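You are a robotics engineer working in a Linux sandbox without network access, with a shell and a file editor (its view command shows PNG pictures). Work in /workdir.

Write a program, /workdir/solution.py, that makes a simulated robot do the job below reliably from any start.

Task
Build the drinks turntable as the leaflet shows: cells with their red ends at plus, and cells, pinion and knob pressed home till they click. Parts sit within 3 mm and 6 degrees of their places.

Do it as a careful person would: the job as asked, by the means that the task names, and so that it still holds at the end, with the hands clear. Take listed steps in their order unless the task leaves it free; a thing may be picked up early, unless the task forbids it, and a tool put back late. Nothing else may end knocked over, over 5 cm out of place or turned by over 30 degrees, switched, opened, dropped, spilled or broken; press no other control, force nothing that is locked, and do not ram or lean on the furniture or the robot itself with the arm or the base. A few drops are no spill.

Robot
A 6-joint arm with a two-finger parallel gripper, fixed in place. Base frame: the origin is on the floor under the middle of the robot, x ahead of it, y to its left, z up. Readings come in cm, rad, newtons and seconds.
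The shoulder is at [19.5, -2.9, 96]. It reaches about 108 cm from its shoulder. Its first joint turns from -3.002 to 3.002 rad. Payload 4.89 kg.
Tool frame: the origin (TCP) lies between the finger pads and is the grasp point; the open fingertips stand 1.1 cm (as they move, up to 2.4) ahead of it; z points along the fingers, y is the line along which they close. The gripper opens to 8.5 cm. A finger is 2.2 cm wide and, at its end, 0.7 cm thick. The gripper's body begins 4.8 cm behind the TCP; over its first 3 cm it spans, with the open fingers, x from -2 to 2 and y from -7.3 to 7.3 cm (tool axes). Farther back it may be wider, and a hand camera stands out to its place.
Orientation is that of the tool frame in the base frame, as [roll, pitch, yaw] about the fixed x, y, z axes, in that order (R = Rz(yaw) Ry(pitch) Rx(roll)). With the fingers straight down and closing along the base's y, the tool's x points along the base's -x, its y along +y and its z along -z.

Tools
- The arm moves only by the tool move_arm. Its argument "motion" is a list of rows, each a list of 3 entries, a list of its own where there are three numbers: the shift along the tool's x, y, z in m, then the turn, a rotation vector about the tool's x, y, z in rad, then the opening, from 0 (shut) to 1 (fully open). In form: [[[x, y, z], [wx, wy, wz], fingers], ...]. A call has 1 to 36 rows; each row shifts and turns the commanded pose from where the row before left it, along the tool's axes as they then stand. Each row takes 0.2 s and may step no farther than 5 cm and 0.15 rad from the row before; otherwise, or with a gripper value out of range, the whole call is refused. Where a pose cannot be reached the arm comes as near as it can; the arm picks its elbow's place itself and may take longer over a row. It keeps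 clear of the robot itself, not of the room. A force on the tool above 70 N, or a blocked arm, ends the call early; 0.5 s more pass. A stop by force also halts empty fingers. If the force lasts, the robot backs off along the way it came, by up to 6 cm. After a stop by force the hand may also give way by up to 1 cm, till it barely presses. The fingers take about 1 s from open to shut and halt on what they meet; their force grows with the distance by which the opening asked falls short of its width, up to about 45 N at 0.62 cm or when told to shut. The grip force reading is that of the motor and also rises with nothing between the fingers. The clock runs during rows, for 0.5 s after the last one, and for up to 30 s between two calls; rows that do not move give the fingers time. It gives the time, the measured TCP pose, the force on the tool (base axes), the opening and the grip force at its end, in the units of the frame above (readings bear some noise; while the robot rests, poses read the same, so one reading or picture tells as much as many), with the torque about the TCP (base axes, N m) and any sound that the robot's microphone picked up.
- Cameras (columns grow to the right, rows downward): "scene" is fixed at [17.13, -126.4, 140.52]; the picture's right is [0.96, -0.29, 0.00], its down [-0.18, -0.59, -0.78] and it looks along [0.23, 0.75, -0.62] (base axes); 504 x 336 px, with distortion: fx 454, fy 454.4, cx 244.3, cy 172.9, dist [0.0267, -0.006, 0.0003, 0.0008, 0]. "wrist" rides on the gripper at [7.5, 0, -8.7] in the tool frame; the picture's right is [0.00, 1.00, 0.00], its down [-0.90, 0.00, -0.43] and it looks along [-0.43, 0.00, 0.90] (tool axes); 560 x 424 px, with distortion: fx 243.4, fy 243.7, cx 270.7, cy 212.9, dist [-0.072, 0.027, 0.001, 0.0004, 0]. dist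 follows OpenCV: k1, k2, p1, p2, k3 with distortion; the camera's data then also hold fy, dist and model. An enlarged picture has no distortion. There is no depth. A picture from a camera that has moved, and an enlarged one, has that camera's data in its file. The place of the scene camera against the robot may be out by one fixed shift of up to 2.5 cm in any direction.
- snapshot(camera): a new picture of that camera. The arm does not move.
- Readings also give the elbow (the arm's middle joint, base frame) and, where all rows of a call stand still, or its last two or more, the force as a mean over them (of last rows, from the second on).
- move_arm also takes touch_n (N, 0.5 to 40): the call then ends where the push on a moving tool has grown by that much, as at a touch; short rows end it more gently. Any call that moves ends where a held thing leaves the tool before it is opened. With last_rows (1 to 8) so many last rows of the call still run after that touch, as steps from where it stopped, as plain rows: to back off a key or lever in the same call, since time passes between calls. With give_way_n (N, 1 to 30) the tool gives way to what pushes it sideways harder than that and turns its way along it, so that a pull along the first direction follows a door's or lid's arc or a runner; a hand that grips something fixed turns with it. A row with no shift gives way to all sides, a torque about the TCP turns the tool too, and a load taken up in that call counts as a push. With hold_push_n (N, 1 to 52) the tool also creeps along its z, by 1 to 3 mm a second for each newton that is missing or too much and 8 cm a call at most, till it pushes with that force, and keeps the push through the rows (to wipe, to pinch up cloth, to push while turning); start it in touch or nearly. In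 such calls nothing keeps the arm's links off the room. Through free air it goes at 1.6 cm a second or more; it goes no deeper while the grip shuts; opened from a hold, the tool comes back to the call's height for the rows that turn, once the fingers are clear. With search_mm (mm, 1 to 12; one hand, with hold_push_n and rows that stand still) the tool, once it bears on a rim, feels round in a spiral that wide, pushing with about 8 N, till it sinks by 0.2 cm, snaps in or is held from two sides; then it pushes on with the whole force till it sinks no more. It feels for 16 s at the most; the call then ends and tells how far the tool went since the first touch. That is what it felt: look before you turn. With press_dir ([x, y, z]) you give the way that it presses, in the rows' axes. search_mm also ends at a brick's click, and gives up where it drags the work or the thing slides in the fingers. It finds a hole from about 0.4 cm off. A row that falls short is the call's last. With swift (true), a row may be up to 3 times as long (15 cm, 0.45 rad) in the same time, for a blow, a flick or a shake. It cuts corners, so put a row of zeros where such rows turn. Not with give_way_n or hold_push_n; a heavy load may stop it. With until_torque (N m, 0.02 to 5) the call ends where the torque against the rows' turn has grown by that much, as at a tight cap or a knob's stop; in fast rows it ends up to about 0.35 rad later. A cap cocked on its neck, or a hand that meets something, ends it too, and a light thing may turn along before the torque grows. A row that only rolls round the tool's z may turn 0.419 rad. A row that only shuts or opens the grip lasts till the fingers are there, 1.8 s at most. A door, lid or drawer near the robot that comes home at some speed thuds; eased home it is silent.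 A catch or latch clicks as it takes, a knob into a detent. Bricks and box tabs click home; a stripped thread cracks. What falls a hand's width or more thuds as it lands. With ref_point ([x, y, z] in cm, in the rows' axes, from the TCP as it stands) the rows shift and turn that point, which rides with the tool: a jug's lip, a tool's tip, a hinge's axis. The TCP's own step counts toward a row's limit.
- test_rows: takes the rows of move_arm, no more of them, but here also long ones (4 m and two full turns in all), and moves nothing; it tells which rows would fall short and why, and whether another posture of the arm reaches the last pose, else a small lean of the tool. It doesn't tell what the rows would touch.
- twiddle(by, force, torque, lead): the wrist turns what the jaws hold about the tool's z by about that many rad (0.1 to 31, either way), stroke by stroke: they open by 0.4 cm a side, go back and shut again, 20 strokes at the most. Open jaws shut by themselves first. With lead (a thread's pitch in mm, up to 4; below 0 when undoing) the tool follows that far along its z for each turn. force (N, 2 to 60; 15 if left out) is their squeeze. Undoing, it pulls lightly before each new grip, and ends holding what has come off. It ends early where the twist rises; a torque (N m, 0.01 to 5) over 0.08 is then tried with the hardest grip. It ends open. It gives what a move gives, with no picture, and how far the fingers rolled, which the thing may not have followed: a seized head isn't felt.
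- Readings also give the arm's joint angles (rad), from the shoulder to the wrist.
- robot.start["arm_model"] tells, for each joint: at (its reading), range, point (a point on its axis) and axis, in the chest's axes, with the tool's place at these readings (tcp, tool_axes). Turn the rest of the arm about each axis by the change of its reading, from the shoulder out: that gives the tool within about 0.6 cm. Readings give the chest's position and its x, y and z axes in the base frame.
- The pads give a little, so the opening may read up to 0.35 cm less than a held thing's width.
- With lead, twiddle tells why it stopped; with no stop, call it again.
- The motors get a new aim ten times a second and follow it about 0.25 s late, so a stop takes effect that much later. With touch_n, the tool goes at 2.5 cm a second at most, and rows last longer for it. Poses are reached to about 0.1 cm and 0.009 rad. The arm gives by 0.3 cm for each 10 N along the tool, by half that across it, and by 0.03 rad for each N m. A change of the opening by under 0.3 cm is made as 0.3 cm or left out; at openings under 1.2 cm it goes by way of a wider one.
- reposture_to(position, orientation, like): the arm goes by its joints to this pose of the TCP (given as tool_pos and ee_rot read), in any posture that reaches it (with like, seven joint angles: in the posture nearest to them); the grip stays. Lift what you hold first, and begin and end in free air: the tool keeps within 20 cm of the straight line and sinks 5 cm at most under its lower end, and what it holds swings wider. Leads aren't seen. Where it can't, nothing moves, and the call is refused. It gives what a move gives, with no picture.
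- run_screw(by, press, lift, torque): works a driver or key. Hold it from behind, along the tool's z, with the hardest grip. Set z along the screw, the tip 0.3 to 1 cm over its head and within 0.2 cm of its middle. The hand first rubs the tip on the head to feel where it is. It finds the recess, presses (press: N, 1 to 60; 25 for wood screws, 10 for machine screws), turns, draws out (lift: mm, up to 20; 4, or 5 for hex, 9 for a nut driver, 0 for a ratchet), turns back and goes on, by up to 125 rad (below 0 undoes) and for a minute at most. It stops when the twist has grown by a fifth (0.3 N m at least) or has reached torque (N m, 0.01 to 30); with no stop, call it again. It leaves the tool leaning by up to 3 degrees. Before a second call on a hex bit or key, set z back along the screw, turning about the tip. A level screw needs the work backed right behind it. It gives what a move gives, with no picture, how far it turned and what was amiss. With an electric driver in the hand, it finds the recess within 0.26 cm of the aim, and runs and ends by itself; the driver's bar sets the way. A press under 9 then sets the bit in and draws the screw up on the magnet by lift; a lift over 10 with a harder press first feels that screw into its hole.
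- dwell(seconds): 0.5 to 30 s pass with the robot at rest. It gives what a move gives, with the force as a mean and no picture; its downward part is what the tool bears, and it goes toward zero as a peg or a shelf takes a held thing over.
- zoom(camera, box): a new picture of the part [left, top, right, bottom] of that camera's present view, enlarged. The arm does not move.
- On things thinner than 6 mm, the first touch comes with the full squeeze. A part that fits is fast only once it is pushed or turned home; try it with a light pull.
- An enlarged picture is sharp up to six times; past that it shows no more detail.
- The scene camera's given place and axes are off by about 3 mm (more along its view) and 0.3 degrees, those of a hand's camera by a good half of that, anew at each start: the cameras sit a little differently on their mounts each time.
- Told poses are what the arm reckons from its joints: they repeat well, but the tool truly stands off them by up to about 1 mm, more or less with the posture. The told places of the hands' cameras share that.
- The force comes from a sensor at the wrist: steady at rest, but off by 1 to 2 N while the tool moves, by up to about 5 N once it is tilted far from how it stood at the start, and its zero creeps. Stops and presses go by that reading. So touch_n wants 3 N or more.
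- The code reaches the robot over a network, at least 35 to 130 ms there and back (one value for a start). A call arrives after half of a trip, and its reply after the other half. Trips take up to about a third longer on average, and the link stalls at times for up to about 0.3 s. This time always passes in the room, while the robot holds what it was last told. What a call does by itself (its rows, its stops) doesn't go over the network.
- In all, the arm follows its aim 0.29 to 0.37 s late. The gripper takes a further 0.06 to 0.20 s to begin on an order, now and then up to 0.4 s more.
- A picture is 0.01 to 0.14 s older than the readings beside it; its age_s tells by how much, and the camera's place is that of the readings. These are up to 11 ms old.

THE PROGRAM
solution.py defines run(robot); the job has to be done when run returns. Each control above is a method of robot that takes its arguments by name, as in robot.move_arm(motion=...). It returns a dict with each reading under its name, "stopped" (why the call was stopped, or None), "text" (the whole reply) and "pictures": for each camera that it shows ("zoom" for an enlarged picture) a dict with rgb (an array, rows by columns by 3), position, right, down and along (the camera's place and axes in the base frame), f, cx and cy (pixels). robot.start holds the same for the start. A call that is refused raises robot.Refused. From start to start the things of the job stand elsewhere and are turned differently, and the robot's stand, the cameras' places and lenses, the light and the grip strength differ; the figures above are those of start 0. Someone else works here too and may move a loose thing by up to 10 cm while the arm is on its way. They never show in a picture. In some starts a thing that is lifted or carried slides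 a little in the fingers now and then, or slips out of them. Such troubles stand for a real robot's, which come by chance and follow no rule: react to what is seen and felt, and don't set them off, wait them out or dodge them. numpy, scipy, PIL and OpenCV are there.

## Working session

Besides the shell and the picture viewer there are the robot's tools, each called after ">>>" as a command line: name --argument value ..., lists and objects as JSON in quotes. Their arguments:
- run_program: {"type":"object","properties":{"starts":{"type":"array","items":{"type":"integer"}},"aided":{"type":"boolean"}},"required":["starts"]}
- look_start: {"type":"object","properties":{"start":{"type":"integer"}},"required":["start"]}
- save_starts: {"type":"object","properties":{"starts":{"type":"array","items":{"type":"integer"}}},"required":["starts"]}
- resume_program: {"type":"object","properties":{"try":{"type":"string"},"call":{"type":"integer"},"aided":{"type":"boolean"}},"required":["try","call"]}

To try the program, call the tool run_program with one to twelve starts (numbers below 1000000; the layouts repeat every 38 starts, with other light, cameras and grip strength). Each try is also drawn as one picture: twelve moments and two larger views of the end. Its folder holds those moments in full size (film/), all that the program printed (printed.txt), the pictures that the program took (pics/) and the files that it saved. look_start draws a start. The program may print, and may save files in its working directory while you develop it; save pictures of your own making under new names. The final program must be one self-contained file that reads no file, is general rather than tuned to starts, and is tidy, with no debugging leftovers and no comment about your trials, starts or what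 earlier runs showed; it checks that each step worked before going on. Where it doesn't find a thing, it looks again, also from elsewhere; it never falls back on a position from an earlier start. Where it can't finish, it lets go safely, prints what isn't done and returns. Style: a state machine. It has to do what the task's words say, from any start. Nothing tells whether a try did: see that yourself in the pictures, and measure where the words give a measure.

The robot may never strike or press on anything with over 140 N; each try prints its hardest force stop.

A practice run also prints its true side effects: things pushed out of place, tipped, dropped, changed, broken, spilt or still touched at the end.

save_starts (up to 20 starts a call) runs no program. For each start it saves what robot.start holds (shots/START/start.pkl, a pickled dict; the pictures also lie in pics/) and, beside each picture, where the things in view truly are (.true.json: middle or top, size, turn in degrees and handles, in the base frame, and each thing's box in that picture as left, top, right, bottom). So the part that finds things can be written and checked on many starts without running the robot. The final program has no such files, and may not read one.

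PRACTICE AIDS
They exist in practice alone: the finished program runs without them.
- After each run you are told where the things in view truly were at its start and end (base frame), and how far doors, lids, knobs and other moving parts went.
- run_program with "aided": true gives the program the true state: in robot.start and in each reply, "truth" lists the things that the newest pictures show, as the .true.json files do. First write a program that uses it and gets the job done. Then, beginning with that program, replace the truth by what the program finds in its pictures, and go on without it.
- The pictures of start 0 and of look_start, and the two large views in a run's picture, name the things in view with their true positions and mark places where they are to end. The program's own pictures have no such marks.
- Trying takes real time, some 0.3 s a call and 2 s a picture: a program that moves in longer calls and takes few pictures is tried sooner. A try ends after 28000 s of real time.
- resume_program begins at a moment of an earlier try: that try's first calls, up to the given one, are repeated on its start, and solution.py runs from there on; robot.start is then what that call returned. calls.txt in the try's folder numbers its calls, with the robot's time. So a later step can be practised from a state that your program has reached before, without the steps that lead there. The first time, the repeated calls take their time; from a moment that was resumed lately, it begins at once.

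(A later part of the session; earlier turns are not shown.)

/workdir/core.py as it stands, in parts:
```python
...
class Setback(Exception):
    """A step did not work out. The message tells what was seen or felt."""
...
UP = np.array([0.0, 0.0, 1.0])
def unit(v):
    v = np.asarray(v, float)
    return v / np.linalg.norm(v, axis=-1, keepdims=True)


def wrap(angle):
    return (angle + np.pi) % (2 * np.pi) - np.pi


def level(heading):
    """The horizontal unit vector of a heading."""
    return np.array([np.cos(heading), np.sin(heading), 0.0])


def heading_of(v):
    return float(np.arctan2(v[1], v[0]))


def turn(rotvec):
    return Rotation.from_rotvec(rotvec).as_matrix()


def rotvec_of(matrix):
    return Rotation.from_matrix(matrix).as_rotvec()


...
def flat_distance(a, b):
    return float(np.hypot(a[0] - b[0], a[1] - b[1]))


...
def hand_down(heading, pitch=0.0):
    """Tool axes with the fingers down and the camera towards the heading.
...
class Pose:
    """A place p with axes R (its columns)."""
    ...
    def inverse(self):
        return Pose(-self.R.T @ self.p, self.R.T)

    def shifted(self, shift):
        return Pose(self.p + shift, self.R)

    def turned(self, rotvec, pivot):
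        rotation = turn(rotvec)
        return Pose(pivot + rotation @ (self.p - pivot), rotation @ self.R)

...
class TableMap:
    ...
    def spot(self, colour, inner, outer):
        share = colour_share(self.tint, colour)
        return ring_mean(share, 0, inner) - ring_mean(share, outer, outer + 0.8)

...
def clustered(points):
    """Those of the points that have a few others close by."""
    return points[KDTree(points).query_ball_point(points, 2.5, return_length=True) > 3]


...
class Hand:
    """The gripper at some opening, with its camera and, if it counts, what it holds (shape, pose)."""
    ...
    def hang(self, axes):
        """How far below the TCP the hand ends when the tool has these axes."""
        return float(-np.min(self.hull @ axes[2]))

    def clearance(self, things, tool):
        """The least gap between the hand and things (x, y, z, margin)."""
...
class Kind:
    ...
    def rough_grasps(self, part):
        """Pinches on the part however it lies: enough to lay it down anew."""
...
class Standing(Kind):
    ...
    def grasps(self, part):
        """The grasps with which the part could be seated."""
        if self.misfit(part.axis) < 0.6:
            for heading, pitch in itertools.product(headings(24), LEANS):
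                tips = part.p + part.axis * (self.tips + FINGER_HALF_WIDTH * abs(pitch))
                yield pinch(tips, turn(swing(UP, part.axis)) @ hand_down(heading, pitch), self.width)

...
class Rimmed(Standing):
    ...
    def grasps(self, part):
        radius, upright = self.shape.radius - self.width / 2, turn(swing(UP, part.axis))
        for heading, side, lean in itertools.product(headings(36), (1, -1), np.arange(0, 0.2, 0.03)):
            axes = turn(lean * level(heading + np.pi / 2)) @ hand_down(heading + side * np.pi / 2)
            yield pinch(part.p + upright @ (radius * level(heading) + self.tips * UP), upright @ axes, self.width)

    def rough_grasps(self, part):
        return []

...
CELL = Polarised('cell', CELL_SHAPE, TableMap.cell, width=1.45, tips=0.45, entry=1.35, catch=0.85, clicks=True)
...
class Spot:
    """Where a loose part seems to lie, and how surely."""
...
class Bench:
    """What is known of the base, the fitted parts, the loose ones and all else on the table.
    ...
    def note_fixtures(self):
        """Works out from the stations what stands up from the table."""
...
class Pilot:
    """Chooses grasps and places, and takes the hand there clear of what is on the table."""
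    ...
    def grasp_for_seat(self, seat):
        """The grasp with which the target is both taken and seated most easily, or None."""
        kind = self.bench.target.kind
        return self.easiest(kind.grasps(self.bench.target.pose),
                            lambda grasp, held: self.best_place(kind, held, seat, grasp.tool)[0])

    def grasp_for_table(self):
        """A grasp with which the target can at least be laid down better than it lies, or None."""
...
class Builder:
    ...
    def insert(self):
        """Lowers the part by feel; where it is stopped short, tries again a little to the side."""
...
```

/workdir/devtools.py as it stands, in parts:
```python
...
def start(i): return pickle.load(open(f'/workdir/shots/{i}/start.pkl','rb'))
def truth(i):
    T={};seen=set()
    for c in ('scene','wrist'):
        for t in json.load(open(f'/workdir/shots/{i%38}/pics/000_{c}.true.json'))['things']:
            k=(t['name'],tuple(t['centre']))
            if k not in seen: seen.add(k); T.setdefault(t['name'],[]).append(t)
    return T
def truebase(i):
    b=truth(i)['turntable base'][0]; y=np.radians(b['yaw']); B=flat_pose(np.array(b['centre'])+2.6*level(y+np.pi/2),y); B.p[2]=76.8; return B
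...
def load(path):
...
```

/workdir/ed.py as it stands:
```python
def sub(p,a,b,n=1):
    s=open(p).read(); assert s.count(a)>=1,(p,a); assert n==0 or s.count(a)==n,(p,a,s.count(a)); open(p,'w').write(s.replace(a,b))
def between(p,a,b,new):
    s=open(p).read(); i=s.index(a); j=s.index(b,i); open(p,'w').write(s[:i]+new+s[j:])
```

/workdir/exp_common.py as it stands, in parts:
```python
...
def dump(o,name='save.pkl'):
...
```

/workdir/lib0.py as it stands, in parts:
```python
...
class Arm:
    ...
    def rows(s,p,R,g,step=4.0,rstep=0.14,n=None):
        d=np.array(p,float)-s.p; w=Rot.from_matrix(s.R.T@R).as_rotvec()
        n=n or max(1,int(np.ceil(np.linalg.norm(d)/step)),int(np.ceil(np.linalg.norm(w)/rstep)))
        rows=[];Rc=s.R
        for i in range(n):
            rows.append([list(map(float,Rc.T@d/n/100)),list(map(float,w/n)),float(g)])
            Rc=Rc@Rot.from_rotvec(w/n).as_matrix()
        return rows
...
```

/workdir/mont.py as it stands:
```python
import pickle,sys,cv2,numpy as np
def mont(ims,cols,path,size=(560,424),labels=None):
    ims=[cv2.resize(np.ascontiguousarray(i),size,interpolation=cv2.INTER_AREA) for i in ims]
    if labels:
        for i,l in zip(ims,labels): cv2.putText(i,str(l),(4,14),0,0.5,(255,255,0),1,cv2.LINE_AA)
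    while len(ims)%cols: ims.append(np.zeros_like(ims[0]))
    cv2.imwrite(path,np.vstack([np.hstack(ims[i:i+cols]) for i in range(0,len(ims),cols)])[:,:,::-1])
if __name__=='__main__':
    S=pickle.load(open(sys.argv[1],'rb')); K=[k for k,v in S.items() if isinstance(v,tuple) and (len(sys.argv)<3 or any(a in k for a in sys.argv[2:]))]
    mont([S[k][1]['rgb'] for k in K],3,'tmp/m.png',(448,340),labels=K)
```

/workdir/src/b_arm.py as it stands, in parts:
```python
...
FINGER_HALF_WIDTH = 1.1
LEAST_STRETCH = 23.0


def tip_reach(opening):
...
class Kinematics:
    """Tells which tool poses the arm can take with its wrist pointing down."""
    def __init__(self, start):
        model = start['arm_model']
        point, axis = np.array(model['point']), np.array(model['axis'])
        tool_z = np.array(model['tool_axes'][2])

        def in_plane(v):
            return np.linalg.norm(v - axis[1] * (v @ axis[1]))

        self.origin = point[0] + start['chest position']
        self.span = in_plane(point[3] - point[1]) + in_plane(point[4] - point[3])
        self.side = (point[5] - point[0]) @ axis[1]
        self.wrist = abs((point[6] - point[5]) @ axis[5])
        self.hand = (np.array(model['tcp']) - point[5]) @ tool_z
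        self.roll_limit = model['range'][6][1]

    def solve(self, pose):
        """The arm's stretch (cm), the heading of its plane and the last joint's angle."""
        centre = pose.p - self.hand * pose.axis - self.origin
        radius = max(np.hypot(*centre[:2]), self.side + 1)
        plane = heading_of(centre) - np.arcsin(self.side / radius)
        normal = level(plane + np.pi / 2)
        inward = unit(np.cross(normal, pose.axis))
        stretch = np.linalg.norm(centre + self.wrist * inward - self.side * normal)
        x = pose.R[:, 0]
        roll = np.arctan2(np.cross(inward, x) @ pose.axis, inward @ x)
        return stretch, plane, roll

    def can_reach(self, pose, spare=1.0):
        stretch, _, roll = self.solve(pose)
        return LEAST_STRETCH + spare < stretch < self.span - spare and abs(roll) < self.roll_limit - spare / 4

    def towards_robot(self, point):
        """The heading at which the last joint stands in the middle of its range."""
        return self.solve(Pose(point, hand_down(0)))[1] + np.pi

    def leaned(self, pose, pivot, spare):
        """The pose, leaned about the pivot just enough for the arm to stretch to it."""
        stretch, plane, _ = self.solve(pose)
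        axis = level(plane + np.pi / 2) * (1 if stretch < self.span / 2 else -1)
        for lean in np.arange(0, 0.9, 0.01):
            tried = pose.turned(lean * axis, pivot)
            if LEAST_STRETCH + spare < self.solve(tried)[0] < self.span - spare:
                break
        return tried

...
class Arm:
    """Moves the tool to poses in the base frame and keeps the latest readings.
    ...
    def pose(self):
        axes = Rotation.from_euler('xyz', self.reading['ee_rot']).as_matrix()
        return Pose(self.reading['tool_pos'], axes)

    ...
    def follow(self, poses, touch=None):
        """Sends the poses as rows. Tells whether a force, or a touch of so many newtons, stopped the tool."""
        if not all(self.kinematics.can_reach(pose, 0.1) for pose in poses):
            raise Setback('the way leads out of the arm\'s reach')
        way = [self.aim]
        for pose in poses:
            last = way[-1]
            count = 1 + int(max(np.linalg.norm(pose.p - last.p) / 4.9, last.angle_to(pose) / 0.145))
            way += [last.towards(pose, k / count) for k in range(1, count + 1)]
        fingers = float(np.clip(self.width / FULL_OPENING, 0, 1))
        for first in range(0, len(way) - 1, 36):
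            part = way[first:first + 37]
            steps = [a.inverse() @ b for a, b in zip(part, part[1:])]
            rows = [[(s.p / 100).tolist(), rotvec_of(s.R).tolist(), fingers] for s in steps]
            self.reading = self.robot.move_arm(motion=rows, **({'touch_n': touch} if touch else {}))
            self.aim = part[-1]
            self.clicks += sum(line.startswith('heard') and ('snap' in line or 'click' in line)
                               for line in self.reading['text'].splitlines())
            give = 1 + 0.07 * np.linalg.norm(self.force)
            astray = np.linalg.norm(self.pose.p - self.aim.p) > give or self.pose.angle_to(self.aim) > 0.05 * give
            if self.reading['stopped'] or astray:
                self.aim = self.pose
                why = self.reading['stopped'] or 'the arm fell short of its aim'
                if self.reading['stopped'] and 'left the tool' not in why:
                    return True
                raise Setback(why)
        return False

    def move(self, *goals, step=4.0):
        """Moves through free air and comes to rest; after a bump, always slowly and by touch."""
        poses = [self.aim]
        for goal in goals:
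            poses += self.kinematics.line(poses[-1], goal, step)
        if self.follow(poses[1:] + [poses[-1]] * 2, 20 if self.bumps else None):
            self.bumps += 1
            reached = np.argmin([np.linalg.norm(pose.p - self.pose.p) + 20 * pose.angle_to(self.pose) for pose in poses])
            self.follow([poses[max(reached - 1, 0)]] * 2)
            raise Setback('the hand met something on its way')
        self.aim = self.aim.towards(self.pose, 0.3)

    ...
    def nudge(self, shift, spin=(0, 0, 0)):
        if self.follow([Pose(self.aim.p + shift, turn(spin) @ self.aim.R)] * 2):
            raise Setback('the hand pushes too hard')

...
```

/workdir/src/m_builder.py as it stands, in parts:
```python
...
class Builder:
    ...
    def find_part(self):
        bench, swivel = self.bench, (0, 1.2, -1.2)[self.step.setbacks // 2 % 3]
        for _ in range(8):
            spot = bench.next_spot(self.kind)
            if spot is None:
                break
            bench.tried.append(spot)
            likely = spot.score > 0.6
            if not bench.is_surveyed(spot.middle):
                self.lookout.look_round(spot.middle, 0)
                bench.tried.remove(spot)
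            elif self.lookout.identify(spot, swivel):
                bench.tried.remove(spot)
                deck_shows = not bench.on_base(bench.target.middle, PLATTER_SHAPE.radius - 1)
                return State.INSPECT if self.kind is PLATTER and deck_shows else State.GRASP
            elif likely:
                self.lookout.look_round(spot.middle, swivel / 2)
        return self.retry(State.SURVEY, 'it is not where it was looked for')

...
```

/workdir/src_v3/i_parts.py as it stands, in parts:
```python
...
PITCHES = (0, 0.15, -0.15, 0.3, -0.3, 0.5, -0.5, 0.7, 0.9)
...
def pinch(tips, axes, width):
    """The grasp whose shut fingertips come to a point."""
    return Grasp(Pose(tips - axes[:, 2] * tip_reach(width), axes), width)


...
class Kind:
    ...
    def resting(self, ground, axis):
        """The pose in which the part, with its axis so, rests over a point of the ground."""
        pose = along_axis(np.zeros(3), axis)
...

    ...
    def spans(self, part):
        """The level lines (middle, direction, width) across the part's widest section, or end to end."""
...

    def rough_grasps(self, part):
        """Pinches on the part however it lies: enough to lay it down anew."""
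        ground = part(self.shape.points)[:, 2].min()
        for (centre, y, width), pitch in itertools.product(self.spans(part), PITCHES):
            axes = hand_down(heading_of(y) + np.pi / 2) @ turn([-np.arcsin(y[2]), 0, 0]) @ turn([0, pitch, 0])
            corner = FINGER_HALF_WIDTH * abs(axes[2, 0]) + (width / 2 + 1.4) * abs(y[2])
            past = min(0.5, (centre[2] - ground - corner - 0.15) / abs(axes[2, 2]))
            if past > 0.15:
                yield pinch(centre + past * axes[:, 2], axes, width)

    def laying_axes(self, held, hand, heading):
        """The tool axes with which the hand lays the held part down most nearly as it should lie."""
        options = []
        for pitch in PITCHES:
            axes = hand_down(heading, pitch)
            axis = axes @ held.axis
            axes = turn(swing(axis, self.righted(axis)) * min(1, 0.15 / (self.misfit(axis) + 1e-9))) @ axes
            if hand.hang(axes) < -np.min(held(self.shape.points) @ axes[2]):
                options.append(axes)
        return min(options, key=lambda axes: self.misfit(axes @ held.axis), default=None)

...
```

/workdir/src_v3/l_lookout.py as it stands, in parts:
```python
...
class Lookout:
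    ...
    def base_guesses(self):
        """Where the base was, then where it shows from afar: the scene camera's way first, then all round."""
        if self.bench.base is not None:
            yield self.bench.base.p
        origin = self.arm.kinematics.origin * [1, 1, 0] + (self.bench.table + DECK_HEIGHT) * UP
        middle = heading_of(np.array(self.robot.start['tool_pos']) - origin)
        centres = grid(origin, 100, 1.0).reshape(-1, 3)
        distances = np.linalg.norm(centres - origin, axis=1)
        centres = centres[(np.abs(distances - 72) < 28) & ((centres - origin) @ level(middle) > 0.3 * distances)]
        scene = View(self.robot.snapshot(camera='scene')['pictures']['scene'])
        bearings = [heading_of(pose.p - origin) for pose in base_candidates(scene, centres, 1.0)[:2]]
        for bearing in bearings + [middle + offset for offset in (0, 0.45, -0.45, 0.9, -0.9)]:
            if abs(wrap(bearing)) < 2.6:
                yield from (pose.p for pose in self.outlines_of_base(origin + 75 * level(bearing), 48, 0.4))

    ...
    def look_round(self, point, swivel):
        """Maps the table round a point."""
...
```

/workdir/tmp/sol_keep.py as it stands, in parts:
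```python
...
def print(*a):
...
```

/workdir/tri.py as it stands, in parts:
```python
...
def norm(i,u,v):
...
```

```bash
cd /workdir && python3 - <<'P'
from devtools import *
for i in range(38):
    s=start(i); k=Kinematics(s); B=truebase(i)
    near=min(flat_distance(t['centre'],k.origin) for n,ts in truth(i).items() for t in ts if any(w in n for w in ('gear','roller','pinion','knob','cell')))
    print(i,k.origin.round(1),np.round(s['joint angles'],2)[[0,1,3]],s['elbow'],s['tool_pos'],'base d %.0f near %.0f'%(flat_distance(B.p,k.origin),near))
m=start(35)['arm_model']; print(np.round(m['point'],1),np.round(m['axis'],2),m['at'])
P
```

```text
0 [ 6. -0. 96.] [-1.78  0.24  1.45] [4.52, -10.2, 137.2] [6.8, -60.7, 108.24] base d 75 near 51
1 [ 6. -0. 96.] [-1.84  0.19  1.76] [4.59, -7.89, 137.71] [4.54, -55.95, 98.9] base d 80 near 52
2 [ 6.  0. 96.] [-0.94 -0.21  1.9 ] [1.39, 7.39, 137.59] [40.63, -24.41, 108.42] base d 71 near 49
3 [ 6.  0. 96.] [-1.92  0.02  1.75] [6.4, -0.99, 138.5] [1.81, -50.89, 106.55] base d 70 near 41
4 [ 6. -0. 96.] [-1.87 -0.05  2.  ] [7.3, 1.91, 138.41] [5.58, -46.21, 99.83] base d 73 near 51
5 [ 6.  0. 96.] [-1.06 -0.2   2.  ] [2.49, 7.68, 137.7] [37.05, -28.17, 104.36] base d 72 near 38
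6 [ 6. -0. 96.] [-0.67  0.09  1.6 ] [9.49, -1.9, 138.3] [55.7, -22.27, 109.31] base d 88 near 53
7 [ 6.  0. 96.] [-0.46  0.12  1.68] [10.81, -1.61, 138.2] [59.65, -11.56, 105.15] base d 86 near 61
8 [ 6.  0. 96.] [-1.81  0.32  1.46] [3.49, -13.11, 136.41] [4.52, -63.16, 104.25] base d 81 near 43
9 [ 6.  0. 96.] [-0.42  0.    1.78] [6.28, 0.6, 138.51] [55.6, -7.29, 106.0] base d 75 near 42
10 [ 6.  0. 96.] [-0.94  0.18  1.74] [10.9, -5.5, 137.91] [48.98, -35.83, 100.7] base d 76 near 44
11 [ 6.  0. 96.] [-0.41  0.08  1.89] [9.29, -0.61, 138.39] [56.75, -7.24, 99.17] base d 75 near 47
12 [ 6.  0. 96.] [-0.01  0.02  1.85] [6.89, 0.71, 138.52] [54.54, 12.75, 102.84] base d 64 near 38
13 [ 6.  0. 96.] [-1.    0.13  1.57] [9.61, -4.42, 138.08] [46.57, -38.74, 108.92] base d 71 near 43
14 [ 6. -0. 96.] [-0.82  0.14  1.59] [10.61, -4.0, 138.09] [53.1, -31.06, 107.45] base d 78 near 49
15 [ 6.  0. 96.] [-0.66  0.05  1.79] [8.19, -0.91, 138.39] [53.71, -20.16, 103.55] base d 69 near 43
16 [ 6. -0. 96.] [-1.64  0.25  1.69] [6.0, -10.61, 137.2] [15.65, -57.92, 98.82] base d 75 near 40
17 [ 6.  0. 96.] [ 1.04 -0.04  1.78] [4.6, -1.1, 138.5] [17.97, 47.32, 107.56] base d 83 near 47
18 [ 6. -0. 96.] [-1.94  0.09  1.73] [5.21, -3.92, 138.32] [-0.19, -53.24, 104.45] base d 81 near 56
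19 [ 6. -0. 96.] [-1.05 -0.13  2.04] [3.9, 5.11, 138.1] [38.34, -29.19, 100.83] base d 76 near 49
20 [ 6.  0. 96.] [-1.43 -0.25  1.98] [5.3, 10.41, 137.21] [24.44, -36.11, 106.54] base d 80 near 47
21 [ 6. -0. 96.] [ 0.48 -0.04  1.85] [4.11, -0.19, 138.5] [40.69, 33.43, 104.87] base d 78 near 49
22 [ 6.  0. 96.] [-2.    0.17  1.65] [3.61, -6.92, 137.92] [-5.1, -55.81, 104.06] base d 76 near 46
23 [ 6. -0. 96.] [ 0.14 -0.    1.72] [5.8, 0.7, 138.49] [52.36, 19.94, 108.46] base d 79 near 51
24 [ 6.  0. 96.] [-1.66  0.08  1.7 ] [6.39, -3.39, 138.4] [14.92, -52.62, 105.89] base d 74 near 46
25 [ 6.  0. 96.] [ 0.13 -0.22  2.08] [-3.5, -0.53, 137.42] [42.06, 18.25, 102.24] base d 84 near 50
26 [ 6.  0. 96.] [-1.08 -0.22  2.08] [2.2, 8.51, 137.5] [36.02, -27.33, 102.06] base d 79 near 49
27 [ 6.  0. 96.] [-0.59  0.13  1.68] [10.89, -2.49, 138.13] [57.86, -18.84, 104.65] base d 82 near 57
28 [ 6. -0. 96.] [-0.32  0.08  1.69] [9.6, -0.41, 138.29] [59.6, -3.38, 106.41] base d 78 near 44
29 [ 6. -0. 96.] [-1.34  0.12  1.8 ] [7.9, -4.89, 138.21] [31.08, -47.5, 100.51] base d 75 near 44
30 [ 6.  0. 96.] [-0.98  0.13  1.79] [9.7, -4.21, 138.08] [46.24, -36.12, 100.56] base d 75 near 45
31 [ 6.  0. 96.] [-0.89  0.07  1.86] [8.4, -1.91, 138.39] [47.66, -30.24, 100.43] base d 80 near 46
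32 [ 6.  0. 96.] [-0.69 -0.13  1.94] [2.2, 4.09, 138.09] [47.37, -16.75, 104.82] base d 67 near 46
33 [ 6.  0. 96.] [-0.95  0.22  1.48] [12.11, -7.19, 137.41] [50.94, -39.54, 108.35] base d 79 near 49
34 [ 6.  0. 96.] [-1.68 -0.03  1.92] [6.79, 1.2, 138.51] [14.12, -47.2, 101.86] base d 82 near 49
35 [ 6. -0. 96.] [ 1.42 -0.03  1.84] [5.07, -1.19, 138.51] [-0.31, 48.18, 104.93] base d 75 near 44
36 [ 6.  0. 96.] [-0.88 -0.    1.81] [6.51, 0.5, 138.51] [46.78, -28.67, 105.18] base d 81 near 53
37 [ 6.  0. 96.] [-1.07 -0.09  1.91] [4.7, 3.69, 138.28] [39.02, -32.17, 104.42] base d 80 near 50
[[ 6.   0.   0. ]
 [-7.6  2.   0. ]
 [-7.6  2.   0. ]
 [ 5.1 -1.2 42.5]
 [10.8 36.4 33.1]
 [-1.8 38.3 33.1]
 [-0.3 48.2 23.1]] [[ 0.    0.    1.  ]
 [-0.99  0.15  0.  ]
 [ 0.    0.    0.  ]
 [-0.99  0.15  0.  ]
 [ 0.99 -0.15  0.  ]
 [-0.15 -0.99 -0.  ]
 [-0.    0.   -1.  ]] [1.42192, -0.03194, 0.0, 1.84359, 1.812, 1.57045, 1.42297]
```

```bash
cd /workdir && python3 - <<'P'
from ed import *
between('src/b_arm.py','        self.origin = point[0]','        self.side =','''        upper_arm, self.forearm = in_plane(point[3] - point[1]), in_plane(point[4] - point[3])
        self.origin = point[0] + start['chest position']
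        self.span = upper_arm + self.forearm
        self.rearmost_elbow = upper_arm * np.array([-np.sin(MOST_BACK_LEAN), np.cos(MOST_BACK_LEAN)])
''')
between('src/b_arm.py','    def solve(self','    def towards_robot','''    def solve(self, pose):
        """How far the wrist could still go (in, out), the heading of the arm's plane, the last joint's angle."""
        centre = pose.p - self.hand * pose.axis - self.origin
        radius = max(np.hypot(*centre[:2]), self.side + 1)
        plane = heading_of(centre) - np.arcsin(self.side / radius)
        inward = unit(np.cross(level(plane + np.pi / 2), pose.axis))
        wrist = np.array([level(plane), UP]) @ (centre + self.wrist * inward)
        stretch, from_elbow = np.linalg.norm([wrist, wrist - self.rearmost_elbow], axis=1)
        x = pose.R[:, 0]
        roll = np.arctan2(np.cross(inward, x) @ pose.axis, inward @ x)
        return (min(stretch - LEAST_STRETCH, from_elbow - self.forearm), self.span - stretch), plane, roll

    def can_reach(self, pose, spare=1.0):
        leeway, _, roll = self.solve(pose)
        return min(leeway) > spare and abs(roll) < self.roll_limit - spare / 4

''')
between('src/b_arm.py','        stretch, plane, _ = self.solve(pose)\n        axis = level','        return tried','''        (inward, outward), plane, _ = self.solve(pose)
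        axis = level(plane + np.pi / 2) * np.sign(outward - inward)
        for lean in np.arange(0, 0.9, 0.01):
            tried = pose.turned(lean * axis, pivot)
            if min(self.solve(tried)[0]) > spare:
                break
''')
sub('src/b_arm.py','LEAST_STRETCH = 23.0\n','LEAST_STRETCH = 23.0\nMOST_BACK_LEAN = 0.28\n')
P
sh mkcore.sh; cat core.py > solution.py && cat >> solution.py <<'P'

def log(*a): pass
def keep(*a): pass
def run(robot):
    global MOST_BACK_LEAN
    MOST_BACK_LEAN = 0.9
    arm = Arm(robot); k = arm.kinematics
    def q2(pose):
        centre = pose.p - k.hand * pose.axis - k.origin
        plane = k.solve(pose)[1]
        inward = unit(np.cross(level(plane + np.pi / 2), pose.axis))
        w = np.array([level(plane), UP]) @ (centre + k.wrist * inward); s=np.linalg.norm(w)
        return np.arctan2(w[0],w[1]) - np.arccos((42.5**2+s*s-k.forearm**2)/(85*s)), plane
    print(q2(arm.pose), robot.start['joint angles'])
    for bearing in np.arange(-2.0,2.1,0.4):
      out=[]
      for z in (90,110,125):
        def P(r):
            p=k.origin*[1,1,0]+r*level(bearing)+z*UP
            return Pose(p,hand_down(k.towards_robot(p)))
        b0=heading_of(arm.pose.p-k.origin)
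        way=[arm.pose]
        for b in np.linspace(b0,bearing,6):
            p=k.origin*[1,1,0]+55*level(b)+z*UP; way.append(Pose(p,hand_down(k.towards_robot(p))))
        rs=np.arange(52,23,-1.0); way+=[P(r) for r in rs]
        steps=[a.inverse()@b for a,b in zip(way,way[1:])]
        t=robot.test_rows(motion=[[(s.p/100).tolist(),rotvec_of(s.R).tolist(),1.0] for s in steps])['text']
        import re
        m=re.search(r'\(row (\d+): ([^;]*)',t)
        if m: out.append((z,int(m[1]),round(float(flat_distance(way[int(m[1])].p,k.origin))),np.round(q2(way[int(m[1])]),2).tolist(),round(float(k.span-k.solve(way[int(m[1])])[0][1])),m[2][-14:]))
        else: out.append((z,'ok'))
      print(round(bearing,1),out)
P
```

```text
(no output)
```

>>> resume_program --try "026_start35" --call 1

```text
start 35: the program ran to its end; ended at 4 s after 33 calls; force stops 0; side effects: none; picture: runs/028_start35/film.png
truly, at the start (base frame, cm): turntable base middle [52.0, 56.7, 76.4], turned -6.0 degrees; large gear middle [24.9, 40.0, 75.2], turned 179.0 degrees; blue gear middle [35.8, 41.7, 75.0], turned -84.0 degrees; orange roller middle [33.8, 50.1, 75.5], turned -93.0 degrees; orange roller middle [34.1, 55.5, 75.5], turned 87.0 degrees; orange roller middle [34.4, 61.2, 75.5], turned -93.0 degrees; orange roller middle [34.7, 66.8, 75.5], turned -93.0 degrees; turntable platter middle [75.2, 63.4, 75.6], turned 90.0 degrees; brass pinion middle [44.5, 40.7, 75.0], turned -142.0 degrees; speed knob middle [65.3, 46.7, 75.0], turned 166.0 degrees; battery cell middle [30.2, 43.1, 74.7], turned 54.0 degrees; battery cell middle [28.5, 67.8, 75.2], turned 87.0 degrees; carton middle [-0.8, 51.5, 74.1], turned 90.0 degrees; carton left side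 middle [-0.8, 41.4, 74.1], turned to 0.0 degrees (shut 90.0, open 0.0); carton front wall middle [8.5, 51.5, 74.1], turned to -0.0 degrees (shut 90.0, open 0.0); carton back wall middle [-10.1, 51.5, 74.1], turned to -0.0 degrees (shut 90.0, open 0.0)
truly, at the end (base frame, cm): turntable base middle [52.0, 56.7, 76.4], turned -6.0 degrees; large gear middle [24.9, 40.0, 75.2], turned 179.0 degrees; blue gear middle [35.8, 41.7, 75.0], turned -84.0 degrees; orange roller middle [33.8, 50.1, 75.5], turned -93.0 degrees; orange roller middle [34.1, 55.5, 75.5], turned 87.0 degrees; orange roller middle [34.4, 61.2, 75.5], turned -93.0 degrees; orange roller middle [34.7, 66.8, 75.5], turned -93.0 degrees; turntable platter middle [75.2, 63.4, 75.6], turned 90.0 degrees; brass pinion middle [44.5, 40.7, 75.0], turned -142.0 degrees; speed knob middle [65.3, 46.7, 75.0], turned 166.0 degrees; battery cell middle [30.2, 43.1, 74.7], turned 54.0 degrees; battery cell middle [28.5, 67.8, 75.2], turned 87.0 degrees; carton middle [-0.8, 51.5, 74.1], turned 90.0 degrees; carton left side middle [-0.8, 41.4, 74.1], turned to 0.0 degrees (shut 90.0, open 0.0); carton front wall middle [8.5, 51.5, 74.1], turned to -0.0 degrees (shut 90.0, open 0.0); carton back wall middle [-10.1, 51.5, 74.1], turned to -0.0 degrees (shut 90.0, open 0.0)
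truly, parts that move: carton left side turns from 90 (shut) to 0 (open) degrees: 0 at the start, 0 to 0 on the way, 0 at the end; carton front wall turns from 90 (shut) to 0 (open) degrees: -0 at the start, -0 to -0 on the way, -0 at the end; carton back wall turns from 90 (shut) to 0 (open) degrees: -0 at the start, -0 to -0 on the way, -0 at the end
(np.float64(-0.03124369221098966), np.float64(1.4225372631012296)) [1.422, -0.031, 0.0, 1.843, 1.812, 1.571, 1.422]
-2.0 [(90, 6, 55, [0.27, -2.25], 47, "e robot's body"), (110, 6, 55, [0.1, -2.25], 58, "e robot's body"), (125, 6, 55, [0.14, -2.25], 69, "e robot's body")]
-1.6 [(90, 17, 42, [-0.02, -1.92], 35, "e robot's body"), (110, 16, 43, [-0.19, -1.92], 49, "e robot's body"), (125, 8, 51, [0.04, -1.87], 66, "e robot's body")]
-1.2 [(90, 'ok'), (110, 'ok'), (125, 19, 40, [-0.23, -1.54], 60, "e robot's body")]
-0.8 [(90, 'ok'), (110, 'ok'), (125, 34, 25, [-0.59, -1.37], 54, "e robot's body")]
-0.4 [(90, 'ok'), (110, 'ok'), (125, 'ok')]
-0.0 [(90, 'ok'), (110, 'ok'), (125, 'ok')]
0.4 [(90, 'ok'), (110, 'ok'), (125, 'ok')]
0.8 [(90, 'ok'), (110, 'ok'), (125, 'ok')]
1.2 [(90, 28, 31, [-0.35, 0.75], 26, "e robot's body"), (110, 20, 39, [-0.3, 0.85], 47, "e robot's body"), (125, 22, 37, [-0.3, 0.83], 59, "e robot's body")]
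1.6 [(90, 27, 32, [-0.32, 1.17], 26, "e robot's body"), (110, 19, 40, [-0.27, 1.26], 47, "e robot's body"), (125, 21, 38, [-0.28, 1.24], 59, "e robot's body")]
2.0 [(90, 22, 37, [-0.16, 1.63], 31, "e robot's body"), (110, 14, 45, [-0.14, 1.7], 50, "e robot's body"), (125, 15, 44, [-0.13, 1.69], 62, "e robot's body")]
```

```bash
cd /workdir && python3 - <<'P'
from ed import *
sub('src/b_arm.py','MOST_BACK_LEAN = 0.28\n','MOST_BACK_LEAN = 0.24\n')
sub('src/b_arm.py','''                why = self.reading['stopped'] or 'the arm fell short of its aim'
                if self.reading['stopped'] and 'left the tool' not in why:
                    return True
                raise Setback(why)
''','''                if 'left the tool' in self.reading['text']:
                    raise Setback('it has slipped out of the fingers')
                return True
''')
sub('src/b_arm.py','"""Sends the poses as rows. Tells whether a force, or a touch of so many newtons, stopped the tool."""','"""Sends the poses as rows. Tells whether the tool was held up, as by a touch of so many newtons."""')
sub('src/b_arm.py','''            self.bumps += 1
''','''            self.bumps += bool(self.reading['stopped'])
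''')
sub('src/b_arm.py',"raise Setback('the hand met something on its way')","raise Setback('the hand was held up on its way')")
sub('src/b_arm.py',"raise Setback('the hand pushes too hard')","raise Setback('the hand did not get where it was sent')")
sub('src/l_lookout.py','abs(wrap(bearing)) < 2.6','abs(wrap(bearing)) < 1.6')
sub('src/m_builder.py','self.lookout.look_round(spot.middle, 0)','self.lookout.look_round(spot.middle, swivel / 2)')
P
sh mk.sh; cat t_near.py; grep -v 'state\|gap' runs/026_start62/log.txt | sed -n 18,40p | cut -c1-220
```

```text
import sys,glob,time; sys.path.insert(0,'/workdir')
import core; core.log=core.keep=lambda *a:None
from devtools import *
from t_raised import trios
from types import SimpleNamespace as NS
d='runs/024_start24'; T,B=trios(d); s=start(24)
b=Bench(); b.base=B
b.stations=[(t[0].camera.p,t[0],raised_points(t[0],t[1:],74.0)) for t in T]
t0=time.time(); b.note_fixtures(); print(time.time()-t0,[(l.frame.p.round(1),np.degrees(l.frame.heading)) for l in b.leaflets],len(b.fixtures))
arm=NS(kinematics=Kinematics(s)); P=Pilot(arm,None,b)
L=b.leaflets[0]; side=L.frame.p[1]+21; foot=L.frame.p[0]
for gap in (1.5,2.5,4,6):
  for back in (0,4,8,12):
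    row=[]
    for yaw in (0,0.6,np.pi/2,2.5):
        ext=2.5*abs(np.sin(yaw))
        b.target=Spot(CELL,CELL.resting(np.array([foot+back,side+gap+ext,74]),level(yaw)),1); b.loose=[b.target]
        g=P.grasp_for_seat(B@b.steps[0].seat); r='S' if g else None
        if not g: g=P.grasp_for_table(); r='t' if g else '-'
        row.append(r)
    print(gap,back,row)
  97.5 in hand [0.012 0.005 2.036] [-1.     0.003  0.004] was [0.05  0.014 1.984] 0.67 108
 105.0 entry [0.02 0.   1.49] [ 0. -0. -1.]
 119.4 inserted 0.01 True
 124.5 marks 1.0 116 [ 0.03 -0.01 -0.03]
 126.8 slanted [-0.02 -0.01  0.  ] 0.99
 126.8 seated cell [-0.04  4.71  1.19] miss 0.14 tilt 0.7 0.95 333
 134.7 round [ 63.4 -37.3  74. ] [([61.7, -62.5], -90), ([61.9, -6.2], -90)] [('pinion', 0.83), ('blue gear', 0.79), ('large gear', 0.83), ('platter', 0.74), ('knob', 0.92), ('roller', 0.82), ('roller', 0.69), ('cell', 0
 140.6 identify cell [ 65.4 -37.1  75. ] 0.9 1 [ 65.51 -37.21  74.51] 0.88 172
 140.6 grasp inf None
 140.6 grasp inf None
 140.6 !! cell: there is no room or reach to take it
 140.6 !! cell: it is not where it was looked for
 166.6 survey 2 39 [('cell', 0.59), ('pinion', 0.67), ('pinion', 0.49), ('blue gear', 0.75), ('large gear', 0.82), ('roller', 0.81), ('roller', 0.78), ('roller', 0.77), ('roller', 0.76), ('platter', 0.69), ('knob', 0.91)
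 182.1 round [ 65.5 -37.1  74. ] [([61.7, -62.5], -91), ([62.2, -5.8], -91)] [('pinion', 0.67), ('pinion', 0.49), ('blue gear', 0.75), ('large gear', 0.82), ('roller', 0.81), ('roller', 0.77), ('platter', 0.69), ('knob',
 190.6 identify cell [ 65.4 -37.1  75. ] 0.9 1 [ 65.47 -37.16  74.53] 0.81 170
 190.6 grasp inf None
 190.6 grasp inf None
 190.6 !! cell: there is no room or reach to take it
 196.6 identify cell [ 53.8 -57.9  77.8] 0.29 1 None 0.0 0
 199.4 !! odd cell None 0.0 0
 199.4 !! cell: it is not where it was looked for
 226.0 survey 1 39 [('pinion', 0.49), ('cell', 0.72), ('pinion', 0.85), ('blue gear', 0.85), ('large gear', 0.77), ('large gear', 0.47), ('roller', 0.78), ('roller', 0.76), ('roller', 0.76), ('roller', 0.75), ('platter',
 242.2 round [ 65.5 -37.1  74. ] [([61.9, -62.8], -90), ([62.1, -6.2], -90)] [('pinion', 0.49), ('pinion', 0.85), ('blue gear', 0.85), ('large gear', 0.77), ('large gear', 0.47), ('roller', 0.76), ('roller', 0.75), ('pla
```

```bash
cd /workdir && cat > t_near2.py <<'P'
import sys,glob,time; sys.path.insert(0,'/workdir')
import core; core.log=core.keep=lambda *a:None
from devtools import *
from t_fix import replay
from types import SimpleNamespace as NS
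d='runs/026_start62'; s=start(24)
K=load(d+'/save.pkl')
b=Bench()
n=0
for k in K:
    if k[0]=='survey': b.base=k[4]; b.stations=[(v.camera.p,v,r) for v,r in zip(k[2][::2],k[3])]
    elif k[0]=='round': b.stations.append((k[2][0].camera.p,k[2][0],k[3]))
    elif k[0]=='identify' and k[3] is not None and k[3].p[0]>63: pose=k[3]; V=k[2]; break
b.note_fixtures()
pickle.dump((b.base.p,b.base.R,b.fixtures,pose.p,pose.R),open('tmp/near.pkl','wb'))
print([(l.frame.p.round(2),np.degrees(l.frame.heading)) for l in b.leaflets], pose.p, pose.axis)
raised=np.vstack([s[2] for s in b.stations]); raised=clustered(raised)
near=raised[(np.abs(raised[:,1]+37)<5)&(raised[:,0]>50)]
print(near.round(1))
P=Pilot(NS(kinematics=Kinematics(s)),None,b)
b.target=Spot(CELL,pose,1); b.loose=[b.target]
things=b.things(); R=[]
for g in itertools.chain(CELL.grasps(pose),CELL.rough_grasps(pose)):
    h=Hand(g.width+0.7)
    R.append((min(h.clearance(things,g.tool.shifted(z*UP)) for z in (0,1.2,2.4)),g.width,g.tool.axis.round(2),g.tool.R[:,0].round(2),P.kinematics.can_reach(g.tool),g.tool.p[2]-h.hang(g.tool.R)-74))
for r in sorted(R,key=lambda r:-r[0])[:12]: print(r)
Image.fromarray(b.stations[-1][1].rgb).resize((1120,848)).save('tmp/a.png')
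P
python3 t_near2.py
```

```text
[(array([ 61.73, -62.72,  74.04]), np.float64(-90.00000000000001)), (array([61.9 , -6.19, 74.04]), np.float64(-90.00000000000001))] [ 65.50844812 -37.21099606  74.5084832 ] [9.89308925e-01 1.45835012e-01 1.11022302e-16]
[[ 67.8 -41.7  84.8]
 [ 68.1 -41.7  85.4]
 [ 68.3 -41.6  85.9]
 [ 68.6 -41.6  86.5]
 [ 68.8 -41.6  86.5]
 [ 68.7 -41.7  86.5]
 [ 69.  -41.7  87.1]
 [ 69.3 -41.7  87.6]
 [ 69.3 -41.7  88.1]
 [ 69.6 -41.5  88.1]
 [ 69.6 -41.7  88.1]
 [ 69.9 -41.7  88.6]
 [ 69.9 -41.7  89.1]
 [ 70.4 -41.6  89.1]
 [ 70.5 -41.5  89.5]
 [ 70.4 -41.8  89.1]
 [ 70.4 -41.7  89.5]
 [ 70.8 -41.6  90. ]
 [ 70.6 -41.7  90.8]
 [ 70.7 -41.7  90.8]
 [ 71.2 -41.7  90.4]
 [ 66.  -41.8  78.9]
 [ 67.1 -42.   78.9]
 [ 67.2 -41.9  79.7]
 [ 67.2 -41.8  81.3]
 [ 67.4 -41.7  81.3]
 [ 67.4 -41.9  81.3]
 [ 68.8 -41.8  83.5]
 [ 64.9 -41.5  79. ]
 [ 65.6 -41.6  79.8]
 [ 66.1 -41.5  79.8]
 [ 66.1 -41.8  79.8]
 [ 66.4 -41.7  80.6]
 [ 66.8 -41.6  82.1]
 [ 67.1 -41.7  82.1]
 [ 66.3 -41.8  79.8]
 [ 66.5 -41.7  79.8]
 [ 66.2 -41.7  80.6]
 [ 66.5 -41.7  80.6]
 [ 67.  -41.4  82.8]
 [ 67.3 -41.3  82.8]
 [ 67.6 -41.4  84.2]
 [ 68.  -41.5  84.2]
 [ 68.4 -41.3  84.8]
 [ 68.9 -41.6  85.4]
 [ 69.  -41.5  86. ]
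 [ 69.7 -41.5  86. ]
 [ 69.7 -41.8  86. ]
 [ 70.2 -41.8  86.5]
 [ 70.3 -41.7  87.1]
 [ 70.9 -41.7  87.1]]
(-0.5479160425494343, np.float64(1.454), array([ 0.29,  0.04, -0.96]), array([-0.95, -0.14, -0.3 ]), np.True_, np.float64(-0.07195893163859068))
(-0.5479160425494485, np.float64(1.454), array([ 0.29,  0.04, -0.96]), array([0.95, 0.14, 0.3 ]), np.True_, np.float64(-0.0719589316386049))
(-0.7165310102672564, np.float64(5.029999999999999), array([ 0.,  0., -1.]), array([-0.15,  0.99,  0.  ]), np.True_, np.float64(0.1394832025209496))
(-0.7642364775913271, np.float64(1.454), array([ 0.29,  0.04, -0.96]), array([-0.95, -0.14, -0.3 ]), np.True_, np.float64(-0.07195893163859068))
(-0.7642364775913342, np.float64(1.454), array([ 0.29,  0.04, -0.96]), array([0.95, 0.14, 0.3 ]), np.True_, np.float64(-0.0719589316386049))
(-0.7894863592272177, np.float64(1.454), array([ 0.15,  0.02, -0.99]), array([-0.98, -0.14, -0.15]), np.True_, np.float64(-0.06760433157030832))
(-0.7894863592272177, np.float64(1.454), array([ 0.15,  0.02, -0.99]), array([0.98, 0.14, 0.15]), np.True_, np.float64(-0.06760433157030832))
(-0.9139148562536283, np.float64(1.454), array([ 0.29,  0.04, -0.96]), array([-0.95, -0.14, -0.3 ]), np.True_, np.float64(-0.07195893163859068))
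(-0.9139148562536283, np.float64(1.454), array([ 0.29,  0.04, -0.96]), array([-0.95, -0.14, -0.3 ]), np.True_, np.float64(-0.07195893163859068))
(-0.9139148562536283, np.float64(1.454), array([ 0.15,  0.02, -0.99]), array([-0.98, -0.14, -0.15]), np.True_, np.float64(-0.06760433157030832))
(-0.9139148562536283, np.float64(1.454), array([ 0.29,  0.04, -0.96]), array([-0.95, -0.14, -0.3 ]), np.True_, np.float64(-0.07195893163859068))
(-0.9139148562536283, np.float64(1.454), array([ 0.15,  0.02, -0.99]), array([-0.98, -0.14, -0.15]), np.True_, np.float64(-0.06760433157030832))
```

View /workdir/tmp/a.png

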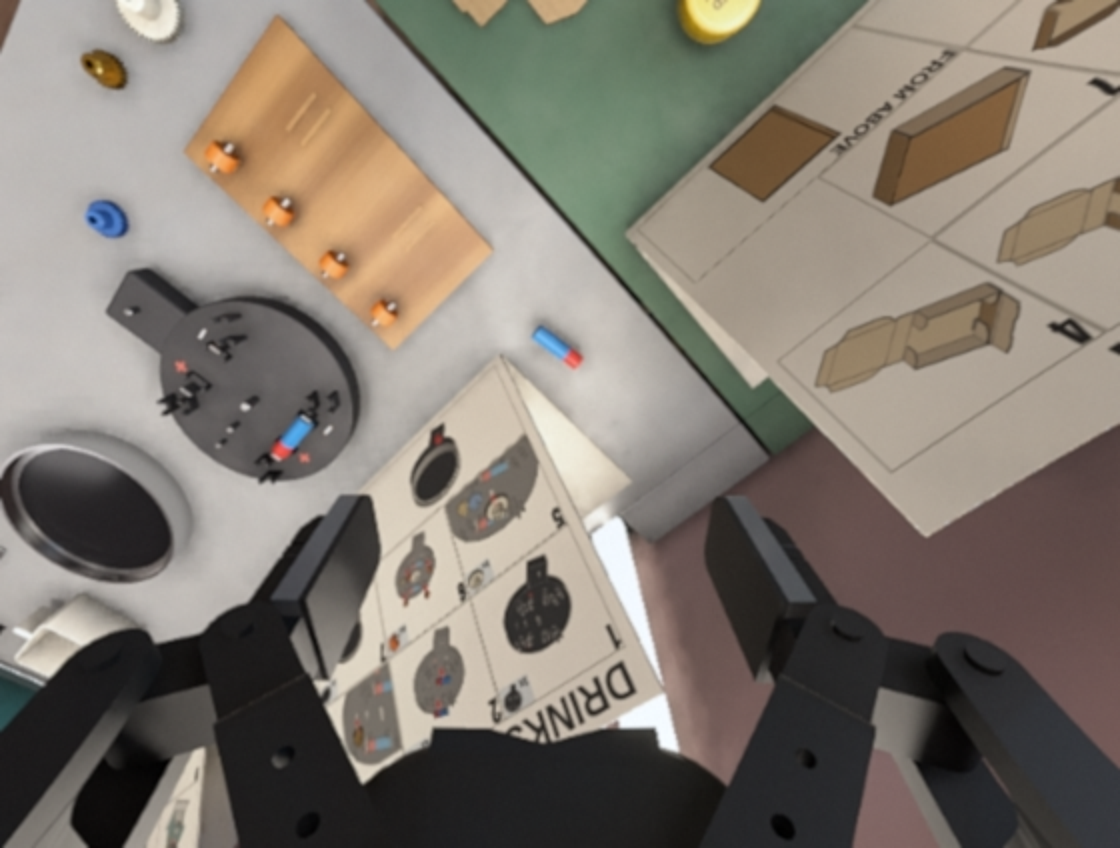

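```bash
cd /workdir && python3 - <<'P'
from ed import *
between('src/i_parts.py','    def rough_grasps(self, part):\n        """Pinches','    def laying_axes','''    def rough_grasps(self, part):
        """Pinches on the part however it lies, if need be by the pads' corners: enough to lay it down anew."""
        ground = part(self.shape.points)[:, 2].min()
        for (centre, y, width), pitch in itertools.product(self.spans(part), PITCHES):
            axes = hand_down(heading_of(y) + np.pi / 2) @ turn([-np.arcsin(y[2]), 0, 0]) @ turn([0, pitch, 0])
            corner = FINGER_HALF_WIDTH * abs(axes[2, 0]) + (width / 2 + 1.4) * abs(y[2])
            for offset in (0, 0.35, 0.7):
                middle = centre + offset * np.sign(axes[2, 0]) * axes[:, 0]
                past = min(0.5, (middle[2] - ground - corner - 0.15) / abs(axes[2, 2]))
                if past > 0.2:
                    yield pinch(middle + past * axes[:, 2], axes, width)
                    break

''')
P
sh mk.sh; python3 t_near2.py | tail -12 | sed 's/np.float64//g; s/array//g'; sed -i 's/^d=.*T,B=trios(d); s=start(24)/d="runs\/024_start24"; T,B=trios(d); s=start(24)/' t_near.py; cat >> t_near2.py <<'P'
b.leaflets=b.leaflets
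L=b.leaflets[0]; side=L.frame.p[1]+21; foot=L.frame.p[0]
if len(sys.argv)>1:
 for gap in (1.5,2.5,4,6):
  for back in (0,4,8,12):
    row=[]
    for yaw in (0,0.4,0.8,1.2,np.pi/2,2,2.4,2.8):
        ext=2.5*abs(np.sin(yaw))
        b.target=Spot(CELL,CELL.resting(np.array([foot+back,side+gap+ext,74]),level(yaw)),1); b.loose=[b.target]
        g=P.grasp_for_seat(b.base@b.steps[0].seat); r='S' if g else None
        if not g: g=P.grasp_for_table(); r='t' if g else '-'
        row.append(r)
    print(gap,back,' '.join(row))
P
python3 t_near2.py x | tail -16
```

```text
(0.3711759920626798, (1.454), ([ 0.77,  0.11, -0.62]), ([0.61, 0.09, 0.78]), np.True_, (-0.08631502729353713))
(0.1835713202496827, (1.454), ([ 0.77,  0.11, -0.62]), ([0.61, 0.09, 0.78]), np.True_, (-0.08631502729353713))
(0.05257720068246097, (1.454), ([ 0.64,  0.09, -0.76]), ([0.76, 0.11, 0.64]), np.True_, (-0.08226111080433895))
(-0.18863936931777237, (1.454), ([ 0.47,  0.07, -0.88]), ([-0.87, -0.13, -0.48]), np.True_, (-0.07741129665753022))
(-0.18863936931777237, (1.454), ([ 0.47,  0.07, -0.88]), ([0.87, 0.13, 0.48]), np.True_, (-0.07741129665753022))
(-0.3059292302547363, (1.454), ([ 0.77,  0.11, -0.62]), ([0.61, 0.09, 0.78]), np.True_, (-0.08631502729353713))
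(-0.406328111688228, (1.454), ([ 0.64,  0.09, -0.76]), ([0.76, 0.11, 0.64]), np.True_, (-0.08226111080433895))
(-0.5479160425494343, (1.454), ([ 0.29,  0.04, -0.96]), ([-0.95, -0.14, -0.3 ]), np.True_, (-0.07195893163859068))
(-0.5479160425494485, (1.454), ([ 0.29,  0.04, -0.96]), ([0.95, 0.14, 0.3 ]), np.True_, (-0.0719589316386049))
(-0.7151889064519878, (1.454), ([ 0.47,  0.07, -0.88]), ([0.87, 0.13, 0.48]), np.True_, (-0.07741129665753022))
(-0.7151889064520021, (1.454), ([ 0.47,  0.07, -0.88]), ([-0.87, -0.13, -0.48]), np.True_, (-0.07741129665753022))
(-0.7165310102672564, (5.029999999999999), ([ 0.,  0., -1.]), ([-0.15,  0.99,  0.  ]), np.True_, (0.1394832025209496))
1.5 0 t t t t S S S t
1.5 4 - - - - - S t -
1.5 8 - - - - - - - -
1.5 12 - - - - - - - -
2.5 0 t t t t S S S S
2.5 4 - t - - - S t t
2.5 8 - - - - - - - -
2.5 12 - - - - - - - -
4 0 S t S S S S S S
4 4 t t - S - S t t
4 8 - - - - - - - -
4 12 - - - - - - - -
6 0 S S S S S S S S
6 4 t t - S - S - t
6 8 t - - - - - - -
6 12 - - - - - - - -
```

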